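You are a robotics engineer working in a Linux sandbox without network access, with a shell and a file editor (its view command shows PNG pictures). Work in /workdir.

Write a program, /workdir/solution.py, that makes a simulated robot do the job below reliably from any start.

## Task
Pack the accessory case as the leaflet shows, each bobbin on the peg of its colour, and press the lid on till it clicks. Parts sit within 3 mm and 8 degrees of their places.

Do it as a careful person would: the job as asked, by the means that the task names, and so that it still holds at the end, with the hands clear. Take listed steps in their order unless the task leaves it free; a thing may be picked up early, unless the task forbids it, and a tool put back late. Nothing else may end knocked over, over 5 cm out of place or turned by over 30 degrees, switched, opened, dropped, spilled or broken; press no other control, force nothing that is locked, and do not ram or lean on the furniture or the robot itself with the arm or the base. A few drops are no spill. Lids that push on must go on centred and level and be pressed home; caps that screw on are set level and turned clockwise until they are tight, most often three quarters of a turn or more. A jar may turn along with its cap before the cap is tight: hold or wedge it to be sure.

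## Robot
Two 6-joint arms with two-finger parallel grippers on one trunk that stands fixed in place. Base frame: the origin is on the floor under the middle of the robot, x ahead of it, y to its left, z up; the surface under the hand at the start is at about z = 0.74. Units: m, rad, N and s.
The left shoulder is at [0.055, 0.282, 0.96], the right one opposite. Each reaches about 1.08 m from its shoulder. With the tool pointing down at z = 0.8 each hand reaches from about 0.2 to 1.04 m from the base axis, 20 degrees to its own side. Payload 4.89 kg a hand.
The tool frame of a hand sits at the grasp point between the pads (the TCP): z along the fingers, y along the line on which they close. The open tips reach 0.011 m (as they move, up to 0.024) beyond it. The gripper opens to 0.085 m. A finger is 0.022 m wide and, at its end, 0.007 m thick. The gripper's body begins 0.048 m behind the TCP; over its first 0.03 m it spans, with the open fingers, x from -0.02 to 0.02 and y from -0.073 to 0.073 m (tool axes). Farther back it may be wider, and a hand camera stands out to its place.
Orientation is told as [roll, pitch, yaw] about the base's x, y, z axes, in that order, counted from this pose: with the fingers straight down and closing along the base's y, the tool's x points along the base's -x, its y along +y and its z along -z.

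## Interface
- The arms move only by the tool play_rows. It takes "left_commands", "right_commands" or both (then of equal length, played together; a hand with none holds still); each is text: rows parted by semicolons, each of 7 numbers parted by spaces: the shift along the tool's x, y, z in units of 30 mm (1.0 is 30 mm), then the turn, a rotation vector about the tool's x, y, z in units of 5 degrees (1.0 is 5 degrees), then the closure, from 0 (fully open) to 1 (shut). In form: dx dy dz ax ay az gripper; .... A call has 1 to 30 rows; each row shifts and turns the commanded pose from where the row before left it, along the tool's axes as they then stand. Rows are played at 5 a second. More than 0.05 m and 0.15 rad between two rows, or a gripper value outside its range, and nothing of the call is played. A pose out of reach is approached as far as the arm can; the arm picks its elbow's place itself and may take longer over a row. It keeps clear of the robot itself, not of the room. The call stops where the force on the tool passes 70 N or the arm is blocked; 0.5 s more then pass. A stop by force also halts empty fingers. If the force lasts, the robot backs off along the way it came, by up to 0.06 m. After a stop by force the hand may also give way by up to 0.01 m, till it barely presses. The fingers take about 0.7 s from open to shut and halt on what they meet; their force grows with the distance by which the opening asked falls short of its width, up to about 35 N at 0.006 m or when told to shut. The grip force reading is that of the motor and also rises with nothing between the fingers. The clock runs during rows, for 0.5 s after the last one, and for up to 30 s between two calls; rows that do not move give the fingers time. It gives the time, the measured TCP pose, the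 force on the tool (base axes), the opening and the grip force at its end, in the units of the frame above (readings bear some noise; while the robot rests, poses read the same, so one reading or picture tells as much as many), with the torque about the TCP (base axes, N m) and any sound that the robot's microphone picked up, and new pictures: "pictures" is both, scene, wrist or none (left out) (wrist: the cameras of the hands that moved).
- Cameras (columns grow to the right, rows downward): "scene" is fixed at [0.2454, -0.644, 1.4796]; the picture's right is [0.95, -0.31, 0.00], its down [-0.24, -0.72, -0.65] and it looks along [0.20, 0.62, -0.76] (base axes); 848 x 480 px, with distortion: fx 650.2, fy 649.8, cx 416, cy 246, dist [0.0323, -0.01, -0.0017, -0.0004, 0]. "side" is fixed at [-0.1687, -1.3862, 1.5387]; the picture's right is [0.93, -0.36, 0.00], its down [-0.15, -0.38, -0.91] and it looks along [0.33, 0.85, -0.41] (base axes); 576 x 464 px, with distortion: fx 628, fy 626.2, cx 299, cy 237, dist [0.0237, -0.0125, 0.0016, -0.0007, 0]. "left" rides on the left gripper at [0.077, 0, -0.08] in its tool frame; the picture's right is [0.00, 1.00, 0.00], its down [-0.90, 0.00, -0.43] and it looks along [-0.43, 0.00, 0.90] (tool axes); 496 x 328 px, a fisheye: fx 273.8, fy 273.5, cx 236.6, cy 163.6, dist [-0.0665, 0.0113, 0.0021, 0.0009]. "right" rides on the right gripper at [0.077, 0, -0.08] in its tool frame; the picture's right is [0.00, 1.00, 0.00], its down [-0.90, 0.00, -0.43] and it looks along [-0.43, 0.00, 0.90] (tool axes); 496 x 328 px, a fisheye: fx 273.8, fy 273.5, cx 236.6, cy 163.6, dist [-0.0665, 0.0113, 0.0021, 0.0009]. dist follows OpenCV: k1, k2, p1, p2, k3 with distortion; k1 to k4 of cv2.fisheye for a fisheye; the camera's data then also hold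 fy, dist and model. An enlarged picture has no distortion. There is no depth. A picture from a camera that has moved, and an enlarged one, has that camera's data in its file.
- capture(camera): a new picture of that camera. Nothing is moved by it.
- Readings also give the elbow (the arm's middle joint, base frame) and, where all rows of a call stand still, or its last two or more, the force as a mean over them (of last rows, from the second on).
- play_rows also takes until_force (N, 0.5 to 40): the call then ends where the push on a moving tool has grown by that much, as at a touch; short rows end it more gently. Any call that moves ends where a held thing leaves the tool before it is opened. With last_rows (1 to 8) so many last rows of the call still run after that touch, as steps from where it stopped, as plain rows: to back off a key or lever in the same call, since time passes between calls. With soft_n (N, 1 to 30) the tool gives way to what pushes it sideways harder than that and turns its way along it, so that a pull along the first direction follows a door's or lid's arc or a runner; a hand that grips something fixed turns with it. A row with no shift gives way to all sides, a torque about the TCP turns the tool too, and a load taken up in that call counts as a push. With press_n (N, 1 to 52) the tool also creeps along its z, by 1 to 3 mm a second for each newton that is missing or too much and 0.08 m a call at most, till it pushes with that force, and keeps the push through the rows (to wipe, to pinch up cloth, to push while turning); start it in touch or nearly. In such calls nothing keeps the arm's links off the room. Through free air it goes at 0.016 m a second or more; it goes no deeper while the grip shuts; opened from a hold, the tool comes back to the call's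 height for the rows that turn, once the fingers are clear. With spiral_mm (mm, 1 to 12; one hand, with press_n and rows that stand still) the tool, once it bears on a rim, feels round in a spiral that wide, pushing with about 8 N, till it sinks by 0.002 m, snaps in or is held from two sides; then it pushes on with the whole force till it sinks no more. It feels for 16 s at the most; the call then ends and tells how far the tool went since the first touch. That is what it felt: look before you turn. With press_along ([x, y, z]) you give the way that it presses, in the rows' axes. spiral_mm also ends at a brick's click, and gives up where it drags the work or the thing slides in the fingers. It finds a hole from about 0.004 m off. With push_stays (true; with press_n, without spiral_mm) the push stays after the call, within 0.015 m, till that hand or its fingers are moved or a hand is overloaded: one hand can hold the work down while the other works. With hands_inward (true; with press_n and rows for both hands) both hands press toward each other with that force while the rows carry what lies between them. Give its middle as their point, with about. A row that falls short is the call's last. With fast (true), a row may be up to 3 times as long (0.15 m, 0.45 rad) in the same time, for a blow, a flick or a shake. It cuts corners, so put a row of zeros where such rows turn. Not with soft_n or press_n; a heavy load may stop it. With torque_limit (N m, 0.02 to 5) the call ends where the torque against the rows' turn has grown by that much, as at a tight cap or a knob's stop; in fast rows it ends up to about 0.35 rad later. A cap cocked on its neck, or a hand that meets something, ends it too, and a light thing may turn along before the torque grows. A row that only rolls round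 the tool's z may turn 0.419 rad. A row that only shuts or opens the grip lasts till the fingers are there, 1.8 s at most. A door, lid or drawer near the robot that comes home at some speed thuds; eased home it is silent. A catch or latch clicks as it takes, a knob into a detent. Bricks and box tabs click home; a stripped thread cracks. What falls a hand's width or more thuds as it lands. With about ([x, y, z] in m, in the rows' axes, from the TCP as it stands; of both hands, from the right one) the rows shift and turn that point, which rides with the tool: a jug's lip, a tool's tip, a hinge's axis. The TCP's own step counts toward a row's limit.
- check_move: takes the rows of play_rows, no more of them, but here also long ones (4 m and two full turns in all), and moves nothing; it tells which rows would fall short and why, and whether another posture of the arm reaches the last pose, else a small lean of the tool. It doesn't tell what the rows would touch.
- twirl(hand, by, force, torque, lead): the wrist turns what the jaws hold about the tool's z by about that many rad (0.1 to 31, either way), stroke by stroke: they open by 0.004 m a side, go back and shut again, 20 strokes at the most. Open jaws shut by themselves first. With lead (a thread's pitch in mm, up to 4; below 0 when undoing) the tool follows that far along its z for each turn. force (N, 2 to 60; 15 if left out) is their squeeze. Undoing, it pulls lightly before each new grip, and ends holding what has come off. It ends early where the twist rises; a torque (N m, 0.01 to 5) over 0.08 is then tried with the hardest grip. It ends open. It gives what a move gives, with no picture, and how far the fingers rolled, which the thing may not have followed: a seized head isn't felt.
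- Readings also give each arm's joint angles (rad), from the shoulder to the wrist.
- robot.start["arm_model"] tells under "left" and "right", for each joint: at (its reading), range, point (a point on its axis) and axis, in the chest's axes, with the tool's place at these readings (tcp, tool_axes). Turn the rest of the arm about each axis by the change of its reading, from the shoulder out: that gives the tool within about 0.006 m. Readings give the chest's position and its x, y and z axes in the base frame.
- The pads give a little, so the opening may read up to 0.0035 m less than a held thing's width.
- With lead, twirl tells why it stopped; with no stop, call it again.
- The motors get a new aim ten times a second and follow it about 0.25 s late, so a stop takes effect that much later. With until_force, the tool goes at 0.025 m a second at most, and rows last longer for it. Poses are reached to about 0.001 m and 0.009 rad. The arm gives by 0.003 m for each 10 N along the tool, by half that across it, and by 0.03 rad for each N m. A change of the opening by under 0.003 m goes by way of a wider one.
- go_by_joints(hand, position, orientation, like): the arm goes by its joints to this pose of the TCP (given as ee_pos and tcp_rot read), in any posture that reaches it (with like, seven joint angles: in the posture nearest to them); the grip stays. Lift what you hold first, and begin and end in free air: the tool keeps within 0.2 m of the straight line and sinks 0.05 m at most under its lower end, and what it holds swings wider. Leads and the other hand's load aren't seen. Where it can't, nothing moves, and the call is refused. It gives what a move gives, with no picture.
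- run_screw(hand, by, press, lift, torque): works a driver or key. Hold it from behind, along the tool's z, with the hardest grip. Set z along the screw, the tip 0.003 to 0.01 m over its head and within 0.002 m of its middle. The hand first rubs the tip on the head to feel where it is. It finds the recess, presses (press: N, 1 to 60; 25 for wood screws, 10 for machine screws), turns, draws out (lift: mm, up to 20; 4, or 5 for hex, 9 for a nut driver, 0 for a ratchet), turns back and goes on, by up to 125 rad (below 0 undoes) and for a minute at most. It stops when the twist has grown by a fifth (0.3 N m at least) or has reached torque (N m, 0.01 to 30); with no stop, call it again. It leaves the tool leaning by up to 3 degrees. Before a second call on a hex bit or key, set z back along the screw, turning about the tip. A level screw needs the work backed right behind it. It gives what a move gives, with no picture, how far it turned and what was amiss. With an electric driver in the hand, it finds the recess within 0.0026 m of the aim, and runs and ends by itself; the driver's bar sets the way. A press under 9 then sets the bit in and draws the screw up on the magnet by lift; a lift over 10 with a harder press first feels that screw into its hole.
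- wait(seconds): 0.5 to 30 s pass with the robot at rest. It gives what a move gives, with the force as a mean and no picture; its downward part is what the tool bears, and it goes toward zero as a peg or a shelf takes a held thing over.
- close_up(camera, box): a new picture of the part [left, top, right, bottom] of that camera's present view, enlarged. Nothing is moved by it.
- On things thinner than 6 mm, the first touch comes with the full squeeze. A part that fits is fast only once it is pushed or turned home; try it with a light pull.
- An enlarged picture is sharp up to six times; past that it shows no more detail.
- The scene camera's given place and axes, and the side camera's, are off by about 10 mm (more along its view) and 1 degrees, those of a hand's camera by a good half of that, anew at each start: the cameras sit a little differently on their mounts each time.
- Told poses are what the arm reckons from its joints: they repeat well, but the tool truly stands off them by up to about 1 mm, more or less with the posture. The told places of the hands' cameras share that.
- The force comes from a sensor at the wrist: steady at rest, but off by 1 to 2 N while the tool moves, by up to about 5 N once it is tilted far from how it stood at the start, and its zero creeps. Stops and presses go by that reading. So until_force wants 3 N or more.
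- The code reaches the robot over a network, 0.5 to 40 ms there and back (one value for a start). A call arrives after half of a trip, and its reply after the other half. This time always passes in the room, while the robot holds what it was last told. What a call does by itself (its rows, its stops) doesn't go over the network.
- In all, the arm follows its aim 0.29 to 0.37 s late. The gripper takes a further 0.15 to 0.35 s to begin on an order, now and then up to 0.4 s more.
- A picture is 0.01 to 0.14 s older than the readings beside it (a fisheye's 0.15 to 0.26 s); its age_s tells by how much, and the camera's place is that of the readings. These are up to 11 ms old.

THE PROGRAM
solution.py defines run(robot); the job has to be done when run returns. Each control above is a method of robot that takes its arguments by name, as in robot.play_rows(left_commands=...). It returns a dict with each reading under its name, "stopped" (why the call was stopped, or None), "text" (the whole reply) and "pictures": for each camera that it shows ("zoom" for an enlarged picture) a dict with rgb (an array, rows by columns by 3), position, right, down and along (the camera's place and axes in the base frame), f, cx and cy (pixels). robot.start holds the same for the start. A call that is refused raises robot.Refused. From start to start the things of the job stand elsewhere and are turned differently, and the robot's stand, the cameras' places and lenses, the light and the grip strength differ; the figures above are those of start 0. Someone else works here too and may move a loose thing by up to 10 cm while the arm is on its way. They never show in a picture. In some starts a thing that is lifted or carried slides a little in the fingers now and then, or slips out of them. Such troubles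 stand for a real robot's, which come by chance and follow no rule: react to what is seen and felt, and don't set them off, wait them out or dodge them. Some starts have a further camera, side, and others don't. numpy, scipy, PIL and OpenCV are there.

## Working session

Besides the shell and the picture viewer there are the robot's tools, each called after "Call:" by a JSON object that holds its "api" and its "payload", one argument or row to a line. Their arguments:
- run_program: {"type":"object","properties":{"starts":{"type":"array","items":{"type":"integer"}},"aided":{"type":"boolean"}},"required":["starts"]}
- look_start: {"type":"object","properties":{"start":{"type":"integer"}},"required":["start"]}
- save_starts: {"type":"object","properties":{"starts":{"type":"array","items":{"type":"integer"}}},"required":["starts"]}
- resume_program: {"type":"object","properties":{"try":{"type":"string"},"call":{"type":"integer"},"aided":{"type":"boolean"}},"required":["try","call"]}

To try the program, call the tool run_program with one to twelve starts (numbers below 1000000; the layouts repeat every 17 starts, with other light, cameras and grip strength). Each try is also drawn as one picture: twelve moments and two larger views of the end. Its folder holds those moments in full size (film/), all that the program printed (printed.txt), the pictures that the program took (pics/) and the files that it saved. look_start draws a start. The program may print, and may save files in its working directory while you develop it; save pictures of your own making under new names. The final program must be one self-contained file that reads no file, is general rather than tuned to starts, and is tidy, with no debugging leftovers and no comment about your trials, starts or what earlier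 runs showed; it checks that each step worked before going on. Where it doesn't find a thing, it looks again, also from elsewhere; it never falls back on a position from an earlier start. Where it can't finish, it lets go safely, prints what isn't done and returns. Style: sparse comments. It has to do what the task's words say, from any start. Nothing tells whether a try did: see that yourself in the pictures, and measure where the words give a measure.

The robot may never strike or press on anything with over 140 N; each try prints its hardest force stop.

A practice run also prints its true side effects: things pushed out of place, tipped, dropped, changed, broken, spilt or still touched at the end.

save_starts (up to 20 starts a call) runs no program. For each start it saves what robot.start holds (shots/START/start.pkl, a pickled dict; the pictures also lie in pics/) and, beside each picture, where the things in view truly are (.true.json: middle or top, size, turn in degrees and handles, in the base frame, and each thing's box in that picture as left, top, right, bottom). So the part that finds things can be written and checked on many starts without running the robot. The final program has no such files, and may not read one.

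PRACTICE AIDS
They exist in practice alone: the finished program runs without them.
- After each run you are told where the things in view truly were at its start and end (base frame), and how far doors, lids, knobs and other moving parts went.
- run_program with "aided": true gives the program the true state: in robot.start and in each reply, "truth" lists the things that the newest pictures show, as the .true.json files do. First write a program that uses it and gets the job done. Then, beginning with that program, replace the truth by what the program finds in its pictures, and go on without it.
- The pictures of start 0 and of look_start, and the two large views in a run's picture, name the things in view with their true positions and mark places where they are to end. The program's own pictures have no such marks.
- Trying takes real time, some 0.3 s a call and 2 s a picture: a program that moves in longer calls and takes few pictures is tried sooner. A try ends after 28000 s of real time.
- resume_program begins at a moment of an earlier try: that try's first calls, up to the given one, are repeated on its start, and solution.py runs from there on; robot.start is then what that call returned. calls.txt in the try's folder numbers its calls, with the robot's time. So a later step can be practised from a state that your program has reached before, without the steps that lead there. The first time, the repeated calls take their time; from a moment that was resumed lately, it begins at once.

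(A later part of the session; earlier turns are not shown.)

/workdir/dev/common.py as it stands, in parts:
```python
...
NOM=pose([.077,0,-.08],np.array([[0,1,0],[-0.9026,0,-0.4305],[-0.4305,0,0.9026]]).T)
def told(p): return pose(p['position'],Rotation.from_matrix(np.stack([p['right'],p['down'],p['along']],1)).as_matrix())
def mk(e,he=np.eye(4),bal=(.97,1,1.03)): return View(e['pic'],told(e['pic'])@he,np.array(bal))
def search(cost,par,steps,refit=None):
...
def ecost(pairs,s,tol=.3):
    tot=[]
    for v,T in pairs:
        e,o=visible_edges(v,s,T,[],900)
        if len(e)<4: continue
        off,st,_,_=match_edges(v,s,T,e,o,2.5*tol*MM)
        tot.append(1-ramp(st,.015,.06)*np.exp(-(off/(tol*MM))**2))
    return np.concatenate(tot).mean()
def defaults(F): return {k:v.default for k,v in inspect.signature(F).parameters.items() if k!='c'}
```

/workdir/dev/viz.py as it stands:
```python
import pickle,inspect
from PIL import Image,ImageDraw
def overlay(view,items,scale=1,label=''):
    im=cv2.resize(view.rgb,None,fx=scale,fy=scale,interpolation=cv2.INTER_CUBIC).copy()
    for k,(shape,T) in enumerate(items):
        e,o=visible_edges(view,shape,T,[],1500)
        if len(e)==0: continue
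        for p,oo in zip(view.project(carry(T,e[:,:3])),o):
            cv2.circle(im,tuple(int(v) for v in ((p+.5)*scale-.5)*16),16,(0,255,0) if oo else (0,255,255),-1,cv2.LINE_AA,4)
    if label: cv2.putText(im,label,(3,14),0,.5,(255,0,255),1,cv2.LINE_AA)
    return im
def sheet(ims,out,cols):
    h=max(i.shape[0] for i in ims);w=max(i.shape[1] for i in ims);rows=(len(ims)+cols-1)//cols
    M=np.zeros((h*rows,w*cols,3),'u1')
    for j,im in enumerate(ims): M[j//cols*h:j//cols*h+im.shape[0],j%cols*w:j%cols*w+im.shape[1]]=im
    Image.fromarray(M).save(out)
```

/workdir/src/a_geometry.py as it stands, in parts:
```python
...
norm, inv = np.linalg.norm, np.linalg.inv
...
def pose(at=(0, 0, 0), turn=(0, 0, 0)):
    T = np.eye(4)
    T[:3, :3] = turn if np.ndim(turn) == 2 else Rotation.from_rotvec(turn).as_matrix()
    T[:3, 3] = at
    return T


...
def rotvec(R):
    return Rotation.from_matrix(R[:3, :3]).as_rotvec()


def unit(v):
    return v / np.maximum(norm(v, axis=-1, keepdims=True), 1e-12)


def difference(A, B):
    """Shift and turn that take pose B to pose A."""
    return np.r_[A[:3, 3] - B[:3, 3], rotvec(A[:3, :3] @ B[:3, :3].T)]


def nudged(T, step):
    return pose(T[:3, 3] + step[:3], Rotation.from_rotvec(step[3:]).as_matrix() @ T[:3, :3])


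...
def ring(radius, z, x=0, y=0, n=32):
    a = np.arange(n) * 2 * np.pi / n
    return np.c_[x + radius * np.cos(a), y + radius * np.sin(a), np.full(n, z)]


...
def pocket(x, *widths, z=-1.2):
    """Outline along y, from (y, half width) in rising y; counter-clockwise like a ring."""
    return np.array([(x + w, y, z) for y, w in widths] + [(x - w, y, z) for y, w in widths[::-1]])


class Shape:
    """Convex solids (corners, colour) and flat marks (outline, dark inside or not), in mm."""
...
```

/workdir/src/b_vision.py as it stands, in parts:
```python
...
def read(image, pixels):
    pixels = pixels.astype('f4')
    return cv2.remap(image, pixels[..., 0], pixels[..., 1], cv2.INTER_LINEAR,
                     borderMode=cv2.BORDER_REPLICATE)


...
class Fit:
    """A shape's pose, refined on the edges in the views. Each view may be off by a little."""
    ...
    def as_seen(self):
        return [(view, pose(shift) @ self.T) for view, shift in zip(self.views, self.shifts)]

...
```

```bash
cd /workdir && cat lm.py dev/m2.py && python3 - <<'E'
import pickle
L=pickle.load(open('runs/004_start2/log.pkl','rb'))
for i,e in enumerate(L): print(i,e['tag'],e['hand'],e['box'],round(e['pic']['f']),e['pic']['position'])
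E
python3 lm.py runs/004_start2/log.pkl view/a.png 4 1 leaflet lid handle
```

```text
import sys,pickle
from PIL import Image,ImageDraw
def lm(log,out,cols,tags,scale=1):
    L=[(i,e) for i,e in enumerate(pickle.load(open(log,'rb'))) if e['tag'] in tags]
    w=int(496*scale);rows=(len(L)+cols-1)//cols
    M=Image.new('RGB',(w*cols,w*rows))
    for j,(i,e) in enumerate(L):
        im=Image.fromarray(e['pic']['rgb']).resize((w,w),Image.LANCZOS); ImageDraw.Draw(im).text((3,3),f"{i} {e['tag']}",fill=(255,0,255))
        M.paste(im,((j%cols)*w,(j//cols)*w))
    M.save(out)
if __name__=='__main__': lm(sys.argv[1],sys.argv[2],int(sys.argv[3]),sys.argv[5:],float(sys.argv[4]))
import time
def run(robot):
    b=Bot(robot); T=robot.start['truth']; D=np.radians
    get=lambda n:[np.array(t['centre']) for t in T if n in t['name']][0]
    c=get('accessory case')
    b.move('right',[0.45,-0.5,1.05],R0)
    def show(tag):
        print(tag,b.st['t'],b.st['left_ee_pos'],b.st['left_tcp_rot'],b.st['left_joint angles'],b.st['left_ft_force'])
    def pic(tag):
        z=b.zoom('left',c+[0,.04,0],.06,tag); print('   cam',z['position'],z['along'],z['right'])
    for P in (c+[0,.04,0],c+[0.02,.06,0]):
        R=R0;d=R@np.array([-np.sin(D(15)),0,np.cos(D(15))])
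        b.move('left',P-d*.19-R@CAMP,R,settle=0);show('arr');pic('settle')
        for i in range(3):
            b.st=robot.wait(seconds=.5);show('wait');pic('settle')
    for i in range(8):
        b.rows('left',[[0.01,0,0,0,0,0,0]]+[[0]*7]*3);show('x-.3')
        if i%2: pic('step')
    for i in range(6):
        b.rows('left',[[0,0.01,0,0,0,0,0]]+[[0]*7]*3);show('y+.3')
    for i in range(4):
        b.rows('left',[[0,-0.02,0,0,0,0,0]]+[[0]*7]*3);show('y-.6')
    for i in range(6):
        b.rows('left',[[0,0,0,0,0,.03,0]]+[[0]*7]*3);show('yaw.15deg')
    # touch
    spot=c+[0.0,0.19,0]
    for g in (0,.3,.6,.75,.9):
        b.g['left']=g
        b.move('left',[spot[0],spot[1],0.753+0.034],R0)
        b.rows('left',[[0,0,1/30,0,0,0,g]]*28,until_force=4);show('touch %g'%g)
        b.st=robot.wait(seconds=.5);show('wait');print(b.st['left_width'],b.st['text'][-300:] if g==0 else '')
        for i in range(2):
            b.rows('left',[[0,0,1/30,0,0,0,g]]+[[0]*6+[g]]*3);show('  +1')
        b.move('left',[spot[0],spot[1],0.753+0.034],R0)
    b.move('left',[spot[0],spot[1],0.95],R0)
    b.g['left']=0
    lf=get('leaflet')
    for p,tl in (([.55,.25,1.08],0),([.55,-.05,1.08],0),([.7,.05,1.1],0)):
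        b.move('left',p,R0@Ry(D(tl)));b.box('left',[40,0,450,300],'leaflet')
    b.move('left',[.45,.5,1.05],R0)
    P=get('case lid')
    for yaw,off,dist,tilt in [(0,10,.28,0),(60,20,.3,0),(0,28,.3,-30),(70,28,.3,-30),(-50,28,.3,-30)]:
        b.view('right',P,D(yaw),D(off),dist,D(tilt)); b.zoom('right',P,.15,'lid');b.zoom('right',P+[0,0,.02],.04,'handle')
    for yaw,off,dist,tilt in [(0,20,.26,0),(0,20,.26,15),(90,20,.26,0),(-60,20,.26,0),(0,20,.26,-25)]:
        b.view('right',c,D(yaw),D(off),dist,D(tilt)); b.zoom('right',c,.14,'rcase')
    b.box('right',[80,130,400,328],'rfingers')
    # the right hand looks at the left one
    b.move('right',[0.5,-0.25,1.05],R0)
    b.move('right',[0.5,-0.15,1.05],Rot.from_rotvec([D(65),0,0]).as_matrix()@Rz(D(90))@R0)
    for yaw,g in ((0,0),(90,0),(90,.7)):
        b.g['left']=g
        b.move('left',[0.5,0.15,1.05],Rz(D(yaw))@R0,settle=5)
        b.zoom('right',[.5,.15,1.17],.2,'hand');b.log[-1]['other']=b.pose('left')
        b.zoom('right',[.5,.15,1.08],.09,'hand');b.log[-1]['other']=b.pose('left')
    print(robot.check_move(left_commands='0 0 20 0 0 0 0;0 -12 0 0 0 0 0;0 0 0 0 0 40 0'))
    print(robot.check_move(left_commands='0 0 2 0 0 0 0;0 -1 0 0 0 0 0'))
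    b.save()
0 settle left [np.float64(149.563765223248), np.float64(26.36092869373624), np.float64(322.7478680516733), np.float64(199.54503152216154)] 670 [0.5727 0.0947 0.9505]
1 settle left [np.float64(149.7065334110465), np.float64(26.38376325317759), np.float64(322.62585952751715), np.float64(199.30308936964823)] 670 [0.5724 0.0954 0.9509]
2 settle left [np.float64(149.7065334110465), np.float64(26.38376325317759), np.float64(322.62585952751715), np.float64(199.30308936964823)] 670 [0.5724 0.0954 0.9508]
3 settle left [np.float64(149.7065334110465), np.float64(26.38376325317759), np.float64(322.62585952751715), np.float64(199.30308936964823)] 670 [0.5724 0.0954 0.9508]
4 settle left [np.float64(119.66983301726631), 0, np.float64(295.1167858903352), np.float64(174.53247490863436)] 605 [0.5914 0.1151 0.951 ]
5 settle left [np.float64(119.14964687469218), 0, np.float64(294.69449288556547), np.float64(174.62502455945457)] 604 [0.5913 0.1151 0.9508]
6 settle left [np.float64(119.14964687469218), 0, np.float64(294.69449288556547), np.float64(174.62502455945457)] 604 [0.5913 0.1151 0.9508]
7 settle left [np.float64(119.14964687469218), 0, np.float64(294.69449288556547), np.float64(174.62502455945457)] 604 [0.5913 0.1151 0.9508]
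8 step left [np.float64(119.14964687469218), 0, np.float64(294.69449288556547), np.float64(174.62502455945457)] 604 [0.5913 0.1151 0.9508]
9 step left [np.float64(118.97386809639919), np.float64(0.2429055664917854), np.float64(294.57147810936164), np.float64(175.84051557945423)] 601 [0.5902 0.1149 0.9507]
10 step left [np.float64(118.97386809639919), np.float64(0.2429055664917854), np.float64(294.57147810936164), np.float64(175.84051557945423)] 601 [0.5902 0.1149 0.9507]
11 step left [np.float64(119.17852722429312), np.float64(1.8630983576197337), np.float64(294.7063133733082), np.float64(177.39088450663485)] 608 [0.5892 0.1151 0.9506]
12 leaflet left [40, 0, 450, 300] 198 [0.4726 0.2498 1.1595]
13 leaflet left [40, 0, 450, 300] 198 [ 0.4745 -0.0502  1.1606]
14 leaflet left [40, 0, 450, 300] 198 [0.6238 0.0503 1.1804]
15 lid right [np.float64(89.00767222783549), 0, np.float64(382.5365254161985), np.float64(236.86568723707893)] 335 [ 0.5409 -0.1668  1.0523]
16 handle right [np.float64(193.63639195579293), np.float64(51.668738866847534), np.float64(277.8263413820073), np.float64(135.8586882930619)] 1454 [ 0.5409 -0.1668  1.0523]
17 lid right [np.float64(99.69291753238247), np.float64(1.176106362541958), np.float64(373.39392839051624), np.float64(274.8771172206757)] 370 [ 0.5383 -0.2556  1.0589]
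18 handle right [np.float64(197.62019843293928), np.float64(105.76415276938948), np.float64(275.45917313907387), np.float64(183.60312747552408)] 1701 [ 0.5383 -0.2556  1.0589]
19 lid right [np.float64(99.81248153558116), np.float64(38.64365557772797), np.float64(373.6439848235058), np.float64(312.4751588656526)] 381 [ 0.3361 -0.1678  0.9365]
20 handle right [np.float64(198.99516893034217), np.float64(153.77078215096418), np.float64(274.5688541642375), np.float64(229.3444673848595)] 1731 [ 0.3361 -0.1678  0.9365]
21 lid right [np.float64(99.45265712819855), np.float64(37.22260980650543), np.float64(373.36321013200427), np.float64(311.13316281031115)] 382 [ 0.503  -0.4057  0.9363]
22 handle right [np.float64(198.57013319050435), np.float64(152.38450627882477), np.float64(274.1665860728575), np.float64(227.98095916117794)] 1740 [ 0.503  -0.4057  0.9363]
23 lid right [np.float64(99.20411210696815), np.float64(37.96438853548966), np.float64(373.8029044460559), np.float64(312.56318087457737)] 379 [0.4267 0.0279 0.9342]
24 handle right [np.float64(198.61745165148653), np.float64(153.47974011332968), np.float64(274.38270378694796), np.float64(229.2449922487911)] 1737 [0.4267 0.0279 0.9342]
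25 rcase right [np.float64(88.13998910717999), 0, np.float64(383.41697261344774), np.float64(286.00663699192853)] 333 [0.5315 0.0546 1.0111]
26 rcase right [np.float64(89.41145197781583), 0, np.float64(385.05941094365033), np.float64(284.3780553631784)] 331 [0.5973 0.0558 1.0253]
27 rcase right [np.float64(87.85703469123166), 0, np.float64(382.366907767158), np.float64(284.7030832348761)] 334 [ 0.6208 -0.0336  1.0115]
28 rcase right [np.float64(88.84917097476045), 0, np.float64(383.45022165547607), np.float64(284.92438275989)] 335 [0.5758 0.1309 1.0122]
29 rcase right [np.float64(89.6044665914514), 0, np.float64(384.1419056471942), np.float64(283.75879893851334)] 335 [0.4356 0.0556 0.9505]
30 rfingers right [80, 130, 400, 328] 296 [0.4356 0.0556 0.9505]
31 hand right [np.float64(112.54835985901488), np.float64(135.16655437029308), np.float64(364.79170959539783), 328] 408 [ 0.4991 -0.2553  1.0149]
32 hand right [np.float64(178.64338457404838), np.float64(145.61943136492772), np.float64(298.6296686416146), np.float64(265.605715432494)] 1044 [ 0.4991 -0.2553  1.0149]
33 hand right [np.float64(112.54835985901488), np.float64(135.16655437029308), np.float64(364.79170959539783), 328] 408 [ 0.4991 -0.2553  1.0149]
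34 hand right [np.float64(178.64338457404838), np.float64(145.61943136492772), np.float64(298.6296686416146), np.float64(265.605715432494)] 1044 [ 0.4991 -0.2553  1.0149]
35 hand right [np.float64(112.4845208724255), np.float64(135.1666657218014), np.float64(364.7277500487895), 328] 406 [ 0.4991 -0.2553  1.0149]
36 hand right [np.float64(178.57660003597624), np.float64(145.61956520698223), np.float64(298.5628200250467), np.float64(265.6057851960527)] 1044 [ 0.4991 -0.2553  1.0149]
```

View /workdir/view/a.png

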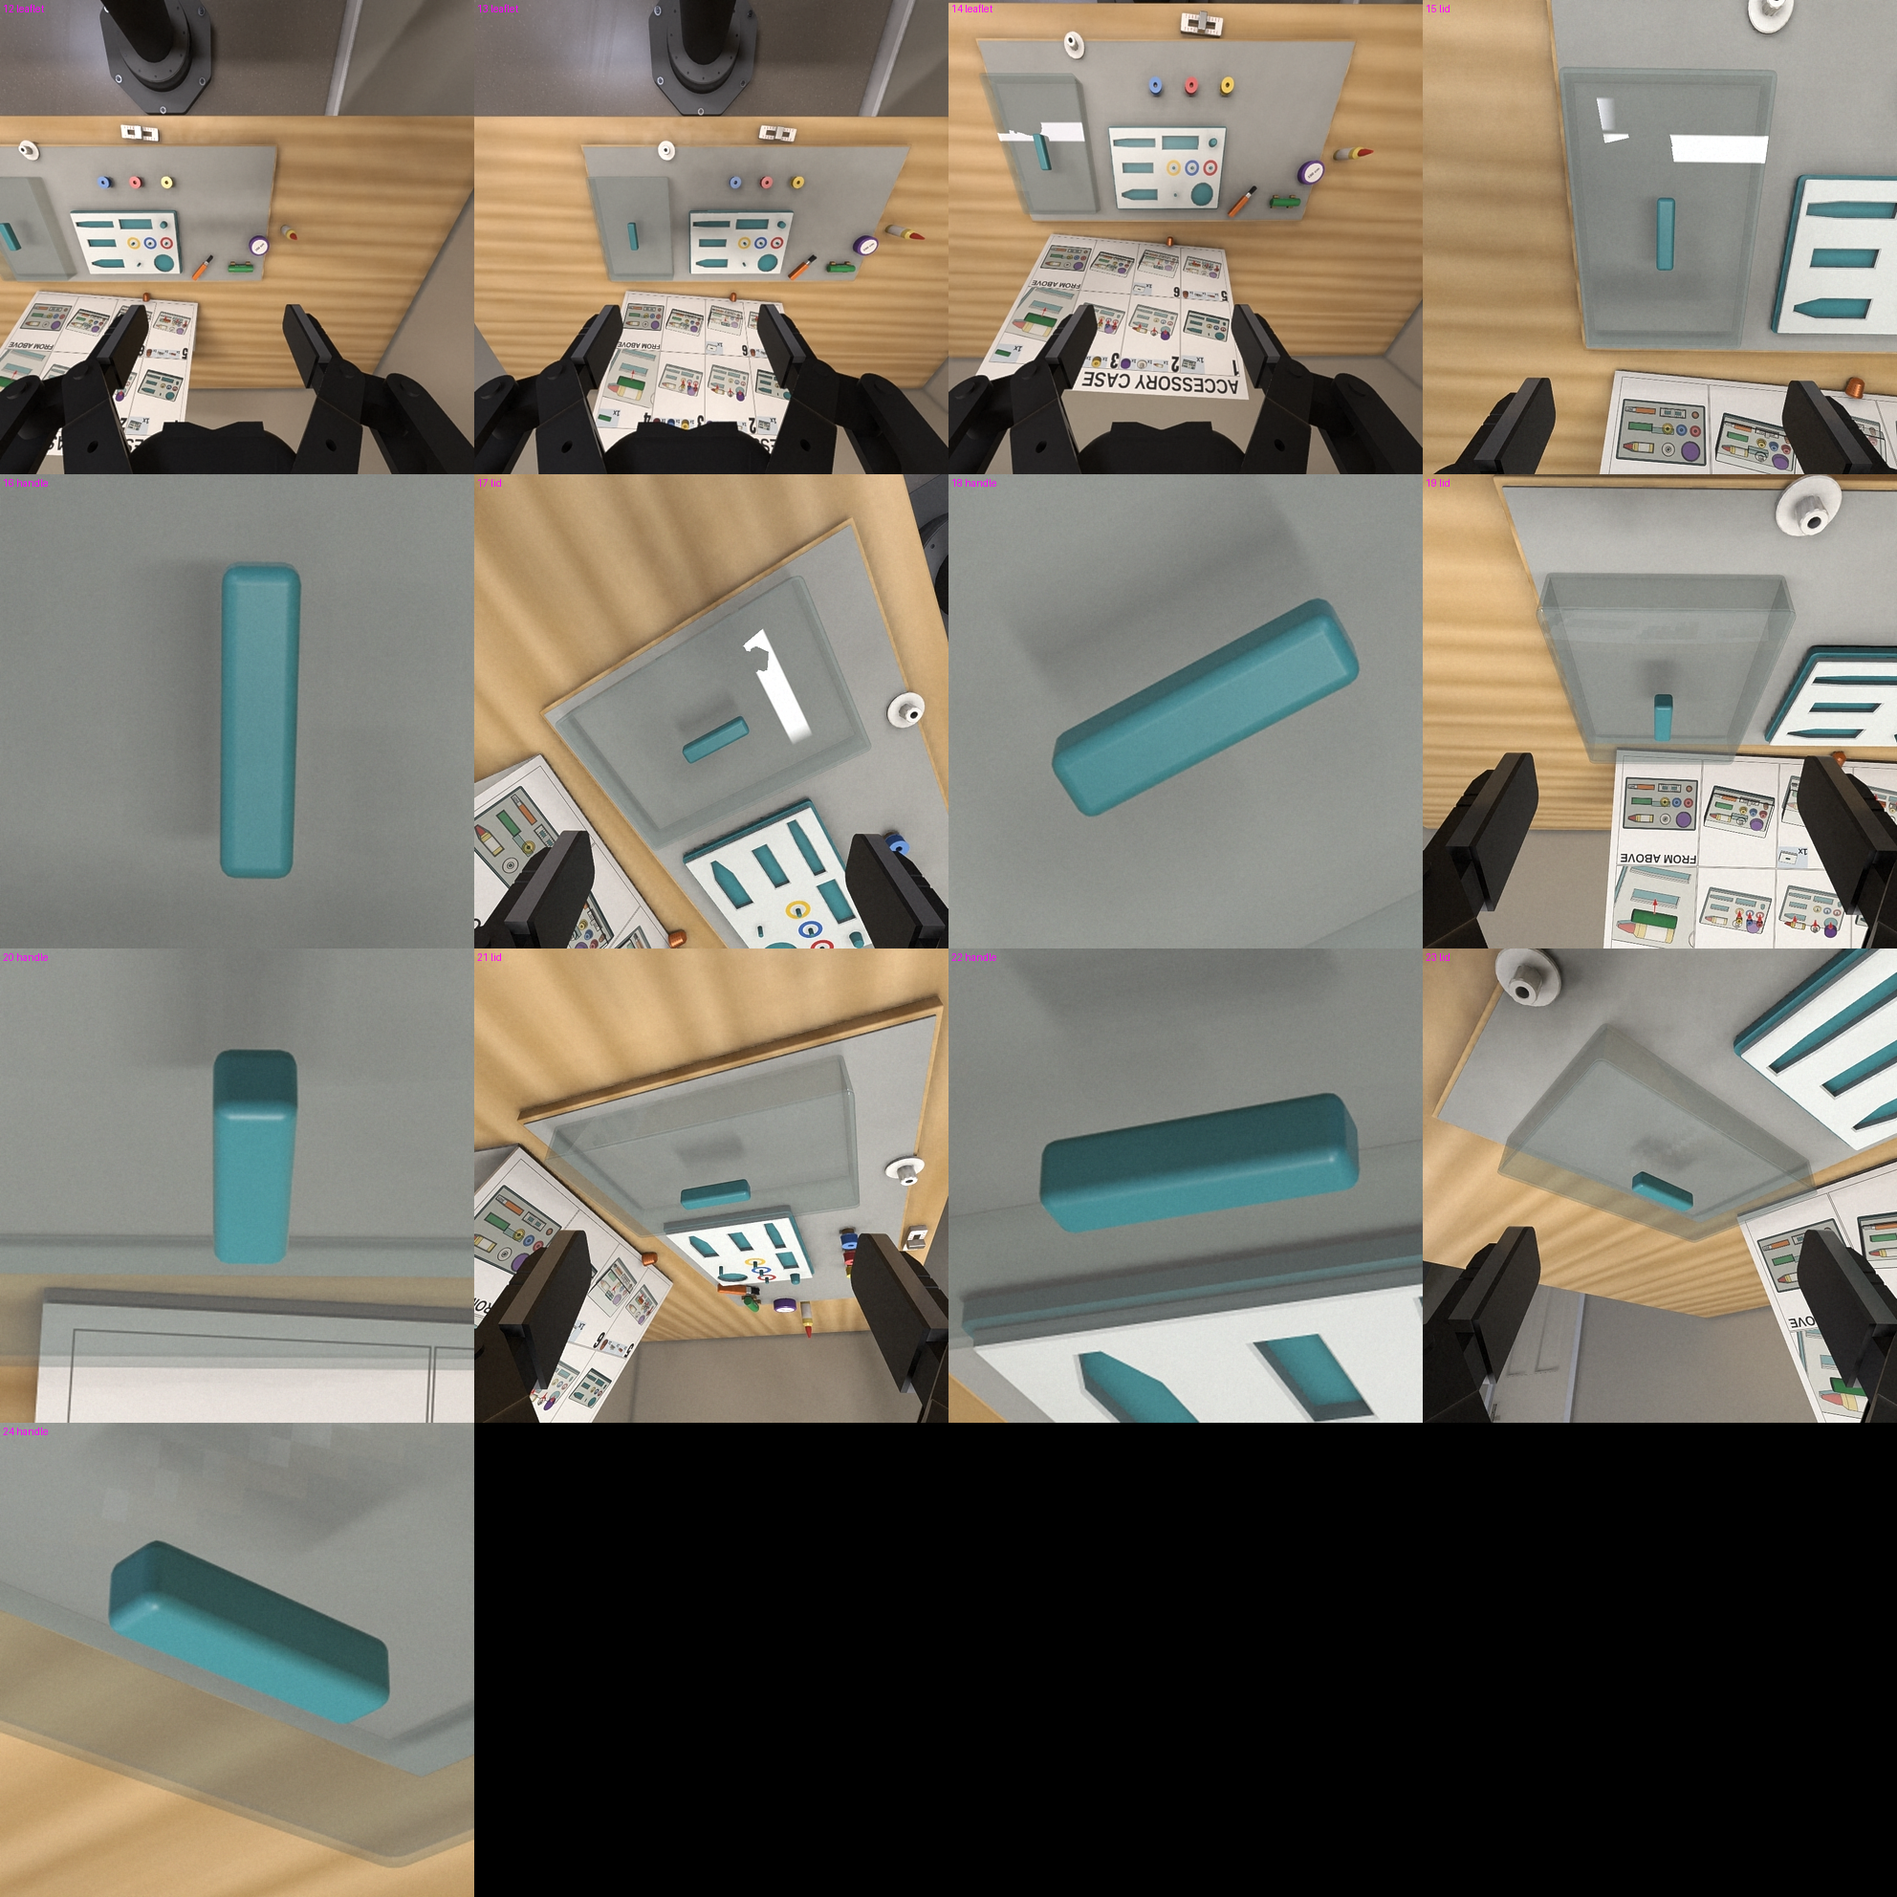

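```bash
cd /workdir && python3 - <<'E'
import pickle,cv2,numpy as np
exec(open('dev/viz.py').read())
L=[e for e in pickle.load(open('runs/003_start13/log.pkl','rb')) if e['tag']=='fingers']+[e for e in pickle.load(open('runs/004_start2/log.pkl','rb')) if e['tag']=='rfingers']
for e in L: print(e['box'],e['width'],e['pic']['f'])
sheet([(255*(e['pic']['rgb']/255.)**.6).astype('u1') for e in L],'view/a.png',4)
E
```

```text
[80, 130, 400, 328] 0.0851 296.3
[80, 130, 400, 328] 0.0685 296.3
[80, 130, 400, 328] 0.0512 296.3
[80, 130, 400, 328] 0.0346 296.3
[80, 130, 400, 328] 0.0173 296.3
[80, 130, 400, 328] 0.0 296.3
[80, 130, 400, 328] 0.0852 296.3
```

View /workdir/view/a.png

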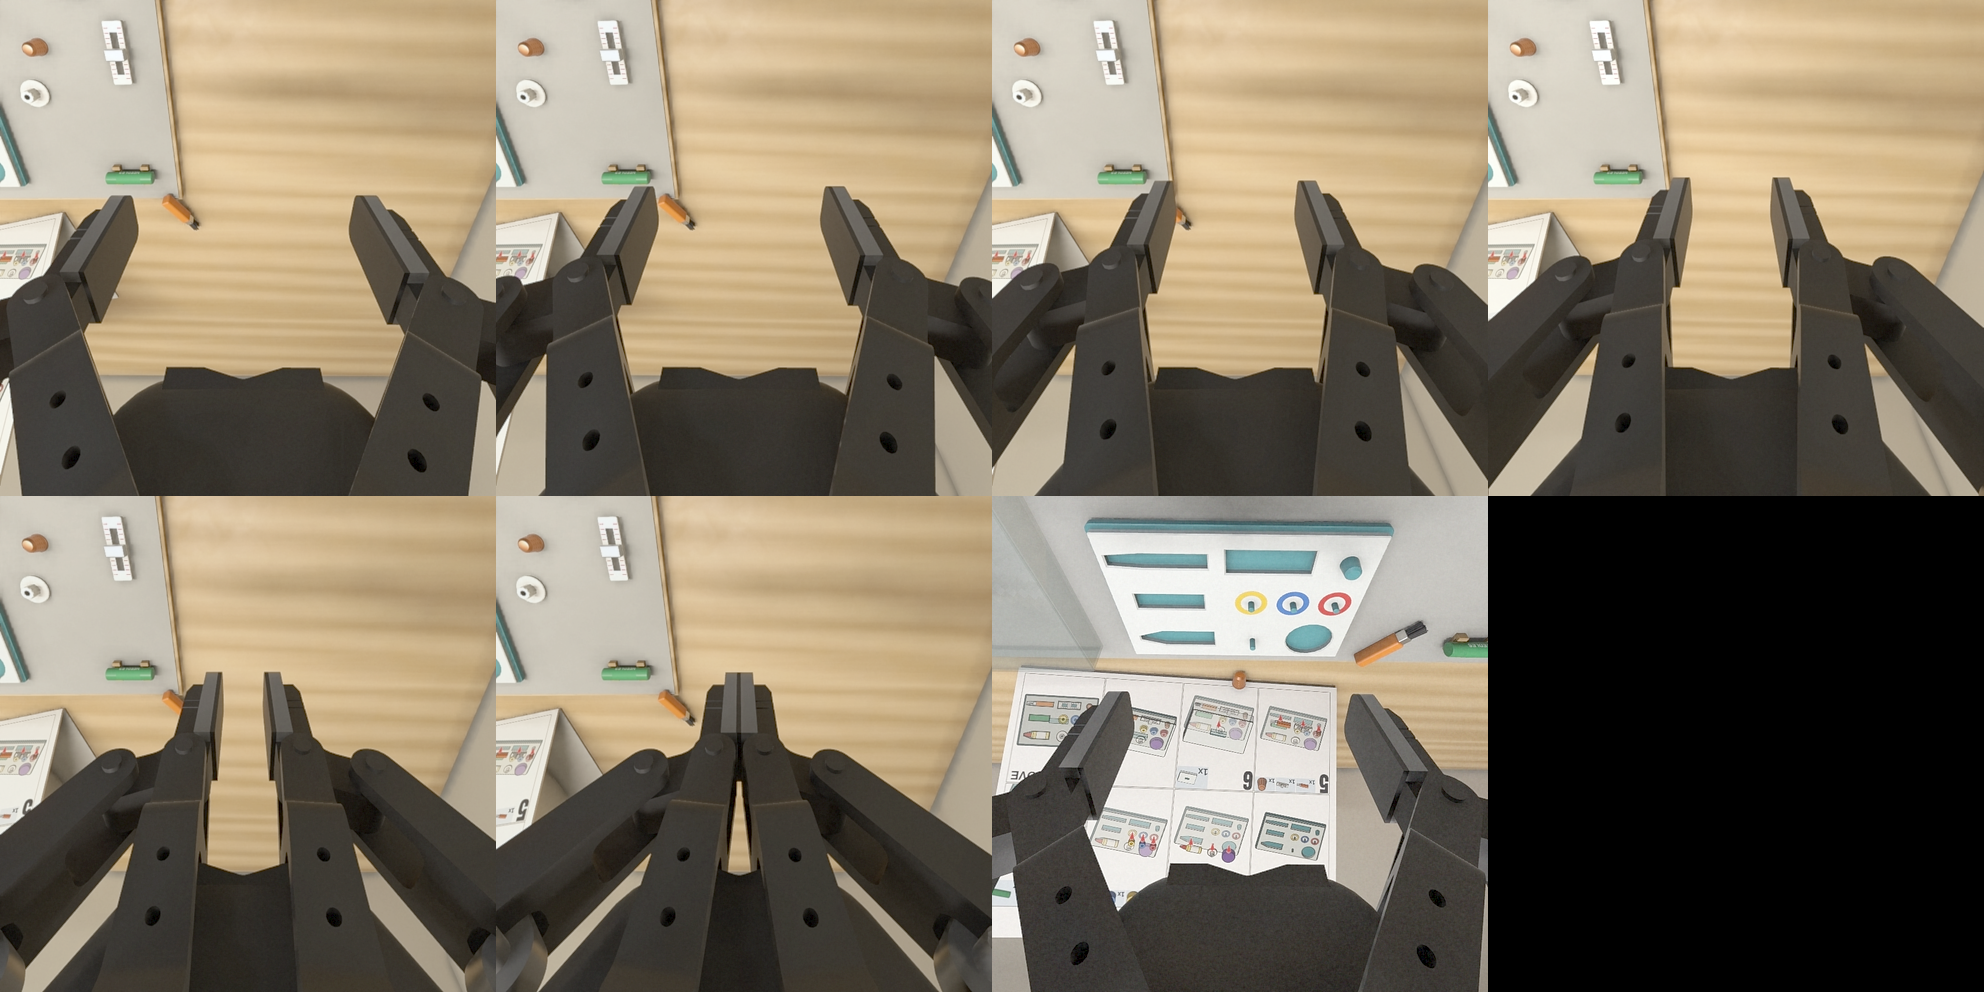

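```bash
cd /workdir && cat > dev/cal.py <<'E'
exec(open('/workdir/dev/common.py').read())
def marks():
    M=[]
    for y in(84,48,12): M+=[(ring(13.95,0,-6,y),True),(ring(9,0,-6,y),False)]
    M+=[(ring(22.7,-1.2,44,72,24),True),(pocket(44,(-94.7,3),(-71.2,10.6),(-21.4,10.6)),True),(pocket(-6,(-87.7,8.6),(-28.4,8.6)),True),
        (pocket(-48,(-9.7,10.6),(57.6,10.6)),True),(pocket(-48,(-100.7,4.7),(-74,6.7),(-23.4,6.7)),True)]
    return M
CASE=Shape(marks=marks(),step=2.5)
def calib(L,T):
    x=np.zeros(12)
    for reaches in ([8,8,6,4,2,1,1],[1,1,.5]):
        he=pose(x[:3],x[3:6]);Tc=nudged(T,x[6:]);obs=[]
        for e in L:
            v=mk(e,he);f=Fit([v],CASE,Tc,reaches,most=400)
            cov=inv(f.information+np.eye(6))+np.diag([3e-4]*3+[1.5e-3]*3)**2
            obs.append((told(e['pic']),inv(v.camera)@f.T,inv(np.linalg.cholesky(cov)),f.score))
        def res(x): return np.concatenate([W@difference(C@pose(x[:3],x[3:6])@S,nudged(T,x[6:])) for C,S,W,_ in obs]+[x[:6]/([.006]*3+[.012]*3)])
        r=least_squares(res,x,loss='soft_l1',x_scale=1e-3);x=r.x
    print('he',x[:6]*1e3,'sd',np.sqrt(np.diag(inv(r.jac.T@r.jac)))[:6]*1e3,'case',x[6:]*1e3,[round(o[3],2) for o in obs])
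    for C,S,W,_ in obs: print('   ',difference(C@pose(x[:3],x[3:6])@S,nudged(T,x[6:]))*1e3)
    return pose(x[:3],x[3:6]),nudged(T,x[6:])
def tip(w): return 24.3-57.15+np.sqrt(57.15**2-(w/2-5.7)**2)
def pads(w,t=6.5,x=11,c=4,L=37.5,dz=0,dw=0):
    z=tip(w)+dz;a=np.linspace(0,np.pi/2,5)
    prof=[(s*(x-c+c*np.cos(b)),z-c+c*np.sin(b)) for s in(1,-1) for b in a]+[(x,z-L),(-x,z-L)]
    return Shape(*[(np.array([(px,s*(w/2+dw+y),pz) for px,pz in prof for y in(0,t)]),'black') for s in(1,-1)])
if __name__=='__main__':
    L3=pickle.load(open('runs/003_start13/log.pkl','rb'));L4=pickle.load(open('runs/004_start2/log.pkl','rb'))
    ims=[]
    for L,T,fg in (([e for e in L3 if e['tag']=='case'],pose([.57,.005,.768]),[e for e in L3 if e['tag']=='fingers'][:3]),([e for e in L4 if e['tag']=='rcase'],pose([.62,.055,.768]),[e for e in L4 if e['tag']=='rfingers'])):
        he,Tc=calib(L,T)
        for e in fg:
            v=mk(e,he);tool=told(e['pic'])@inv(NOM);S=pads(e['width']*1e3)
            f=Fit([v],S,tool,[2,2,1,1,.5],prior=(tool,np.diag([1e4]*3+[1e7]*3)))
            print('fingers',(inv(tool)@f.T)[:3,3]*1e3,rotvec(inv(tool)@f.T)*1e3,f.score)
            ims.append(overlay(v,[(S,tool)],3)[400:1100])
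        pickle.dump((he,Tc),open('dev/cal_%s.pkl'%L[0]['hand'],'wb'))
    sheet([ims[0],ims[-1]],'view/a.png',1)
E
python3 dev/cal.py
```

```text
he [-0.132  0.759 -1.896 -8.998 -8.287  1.844] sd [0.828 0.702 0.466 2.362 3.472 5.278] case [ 0.07   1.549  0.215  3.134  0.909 -0.338] [1.0, 1.0, 1.0, 1.0, 0.99, 1.0, 0.98, 1.0, 0.96, 0.98]
    [ 0.167  0.022  0.008  0.449 -0.777  0.452]
    [-0.015 -0.052  0.058 -1.719  6.526 -0.257]
    [-0.185  0.227  0.191  2.166  0.399  1.273]
    [ 0.067  0.111 -0.068  0.212  0.73  -0.55 ]
    [-0.414 -0.213 -0.446  0.191 -0.609  0.192]
    [ 0.046 -0.027  0.157  0.741  0.383  0.205]
    [-0.206 -0.06   0.249  0.725 -0.522  0.059]
    [ 0.017  0.021  0.068 -1.401 -3.     0.098]
    [ 0.42  -0.156 -0.305  0.611 -1.273  1.492]
    [ 0.329 -0.119  0.152 -2.08   2.299 -0.832]
fingers [ 0.441 -0.091 -0.135] [-0.004 -0.006  0.003] 0.8485688252720794
fingers [ 0.115 -0.109  0.284] [-0.002 -0.003 -0.001] 0.8607940458677216
fingers [ 0.472 -0.105 -0.256] [-0.008 -0.003  0.001] 0.7736718229661746
he [-2.989  1.514 -2.027  2.383  0.591 -7.232] sd [1.144 1.25  0.71  4.341 4.587 7.754] case [ 0.305  0.227 -0.003 -0.132  1.086 -5.404] [1.0, 1.0, 1.0, 0.99, 0.98]
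    [-0.184  0.033  0.176 -0.135  0.765 -0.066]
    [ 0.022  0.05   0.041 -0.986  6.467  0.506]
    [ 0.113  0.032 -0.347  0.717  0.011 -0.257]
    [-0.033 -0.181  0.394 -1.542  3.04  -0.175]
    [ 0.262  0.197 -0.262  1.477 -1.683  0.801]
fingers [0.074 0.112 0.255] [-0.011 -0.004  0.016] 0.8236275521782489
```

View /workdir/view/a.png

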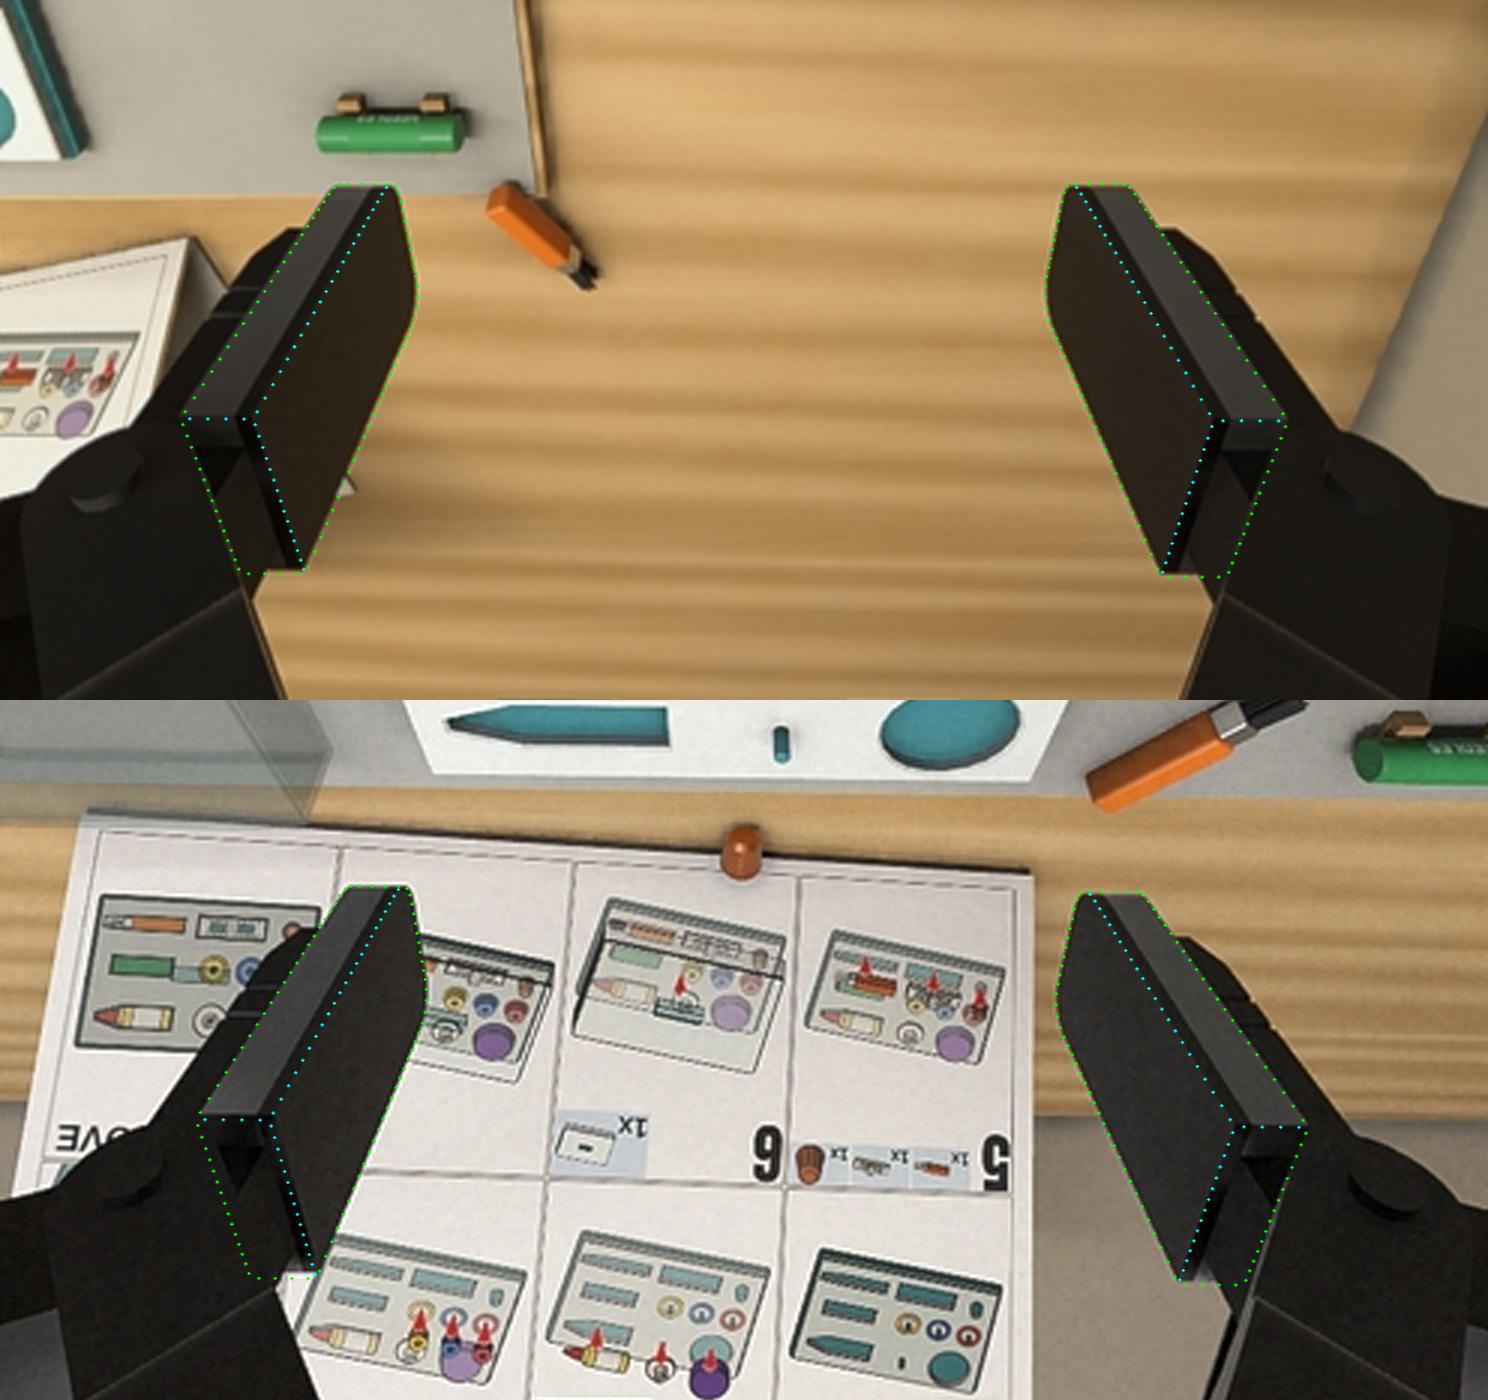

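```bash
cd /workdir && cat > dev/lidfit.py <<'E'
__name__='x';exec(open('/workdir/dev/cal.py').read())
L4=pickle.load(open('runs/004_start2/log.pkl','rb'));he,Tc=pickle.load(open('dev/cal_right.pkl','rb'))
def rb(xs,ys,zs,r):
    c=np.array(list(itertools.product(xs,ys,zs)),float);o=np.sign(c-c.mean(0))*r
    ways=unit(np.array([w for w in itertools.product((0,1,2),repeat=3) if any(w)],float))
    return np.vstack([c+o*(w-1) for w in np.unique(ways.round(6),axis=0)])
def handle(L=25,w=6,H=14,r=2.5): return Shape((rb((-L,L),(-w,w),(-H/2,H/2),r),'teal'),step=1)
V=[mk(e,he) for e in L4 if e['tag']=='handle']
par=defaults(handle);f=Fit(V,handle(),pose([.59,-.167,.794]),[4,4,3,2,1,1,.5,.5],most=400)
print(f.T,f.score,f.shifts*1e3)
st={'f':f}
def refit(p): st['f']=Fit(V,handle(**p),st['f'].T,[1,.5,.5,.3,.3],most=400)
par,c=search(lambda p:ecost(st['f'].as_seen(),handle(**p),.2),par,[.5,.5,.2,.2,.1,.1,.05],refit)
f=st['f'];print(par,c,f.T[:3,3],rotvec(f.T),f.score,f.shifts*1e3, Tc[:3,3])
def lid(L=110,w=75,top=-7,bot=-41,r=2): return Shape((rb((-L,L),(-w,w),(bot,top),r),None),step=3)
W=[mk(e,he) for e in L4 if e['tag']=='lid']
pairs=[(v,T) for v,(_,T) in zip(W,f.as_seen())]
p2,c=search(lambda p:ecost(pairs,lid(**p),.6),defaults(lid),[1,.5,.2]);print(p2,c)
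sheet([overlay(v,[(handle(**par),T)]) for v,T in f.as_seen()][:4]+[overlay(v,[(lid(**p2),T)]) for v,T in pairs][:4],'view/a.png',4)
# leaflet
def leaf(w=210,d0=-96.5,d1=38,H=265): return Shape((np.array([(x,y,z) for y in(-w,w) for x,z in((d0,0),(d1,H),(d1+2,H-1),(d0+2,0))]),None),step=6)
hl=pose([-.0,0,0])
V=[mk(e) for e in L4 if e['tag']=='leaflet']+W[:3]
T=pose([.871,-.022,.74],Z*(-6*DEG))
f=Fit(V[3:],leaf(),T,[8,8,5,3,2]);print(f.T[:3,3],rotvec(f.T)/DEG)
sheet([overlay(v,[(leaf(),T)]) for v in V],'view/b.png',3)
E
python3 dev/lidfit.py
```

```text
[[ 1.     0.005  0.     0.588]
 [-0.005  0.972  0.235 -0.167]
 [ 0.001 -0.235  0.972  0.795]
 [ 0.     0.     0.     1.   ]] 0.686178325664747 [[ 0.092  0.106  0.021]
 [ 0.033 -0.125  0.329]
 [ 0.071  0.054 -0.022]
 [ 0.007 -0.087 -0.028]
 [-0.202  0.052 -0.3  ]]
{'L': 25, 'w': 6, 'H': 14.25, 'r': 2.5} 0.3844834286265974 [ 0.588 -0.167  0.795] [-0.23   0.    -0.005] 0.7050018539137837 [[ 0.12   0.087  0.026]
 [ 0.009 -0.047  0.246]
 [ 0.027  0.042 -0.057]
 [ 0.035 -0.057  0.01 ]
 [-0.191 -0.026 -0.226]] [0.62  0.055 0.768]
{'L': 105.2, 'w': 77, 'top': -7, 'bot': -41, 'r': 2.2} 0.8392331271480775
[ 0.872 -0.023  0.743] [ 0.16   1.868 -5.841]
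```

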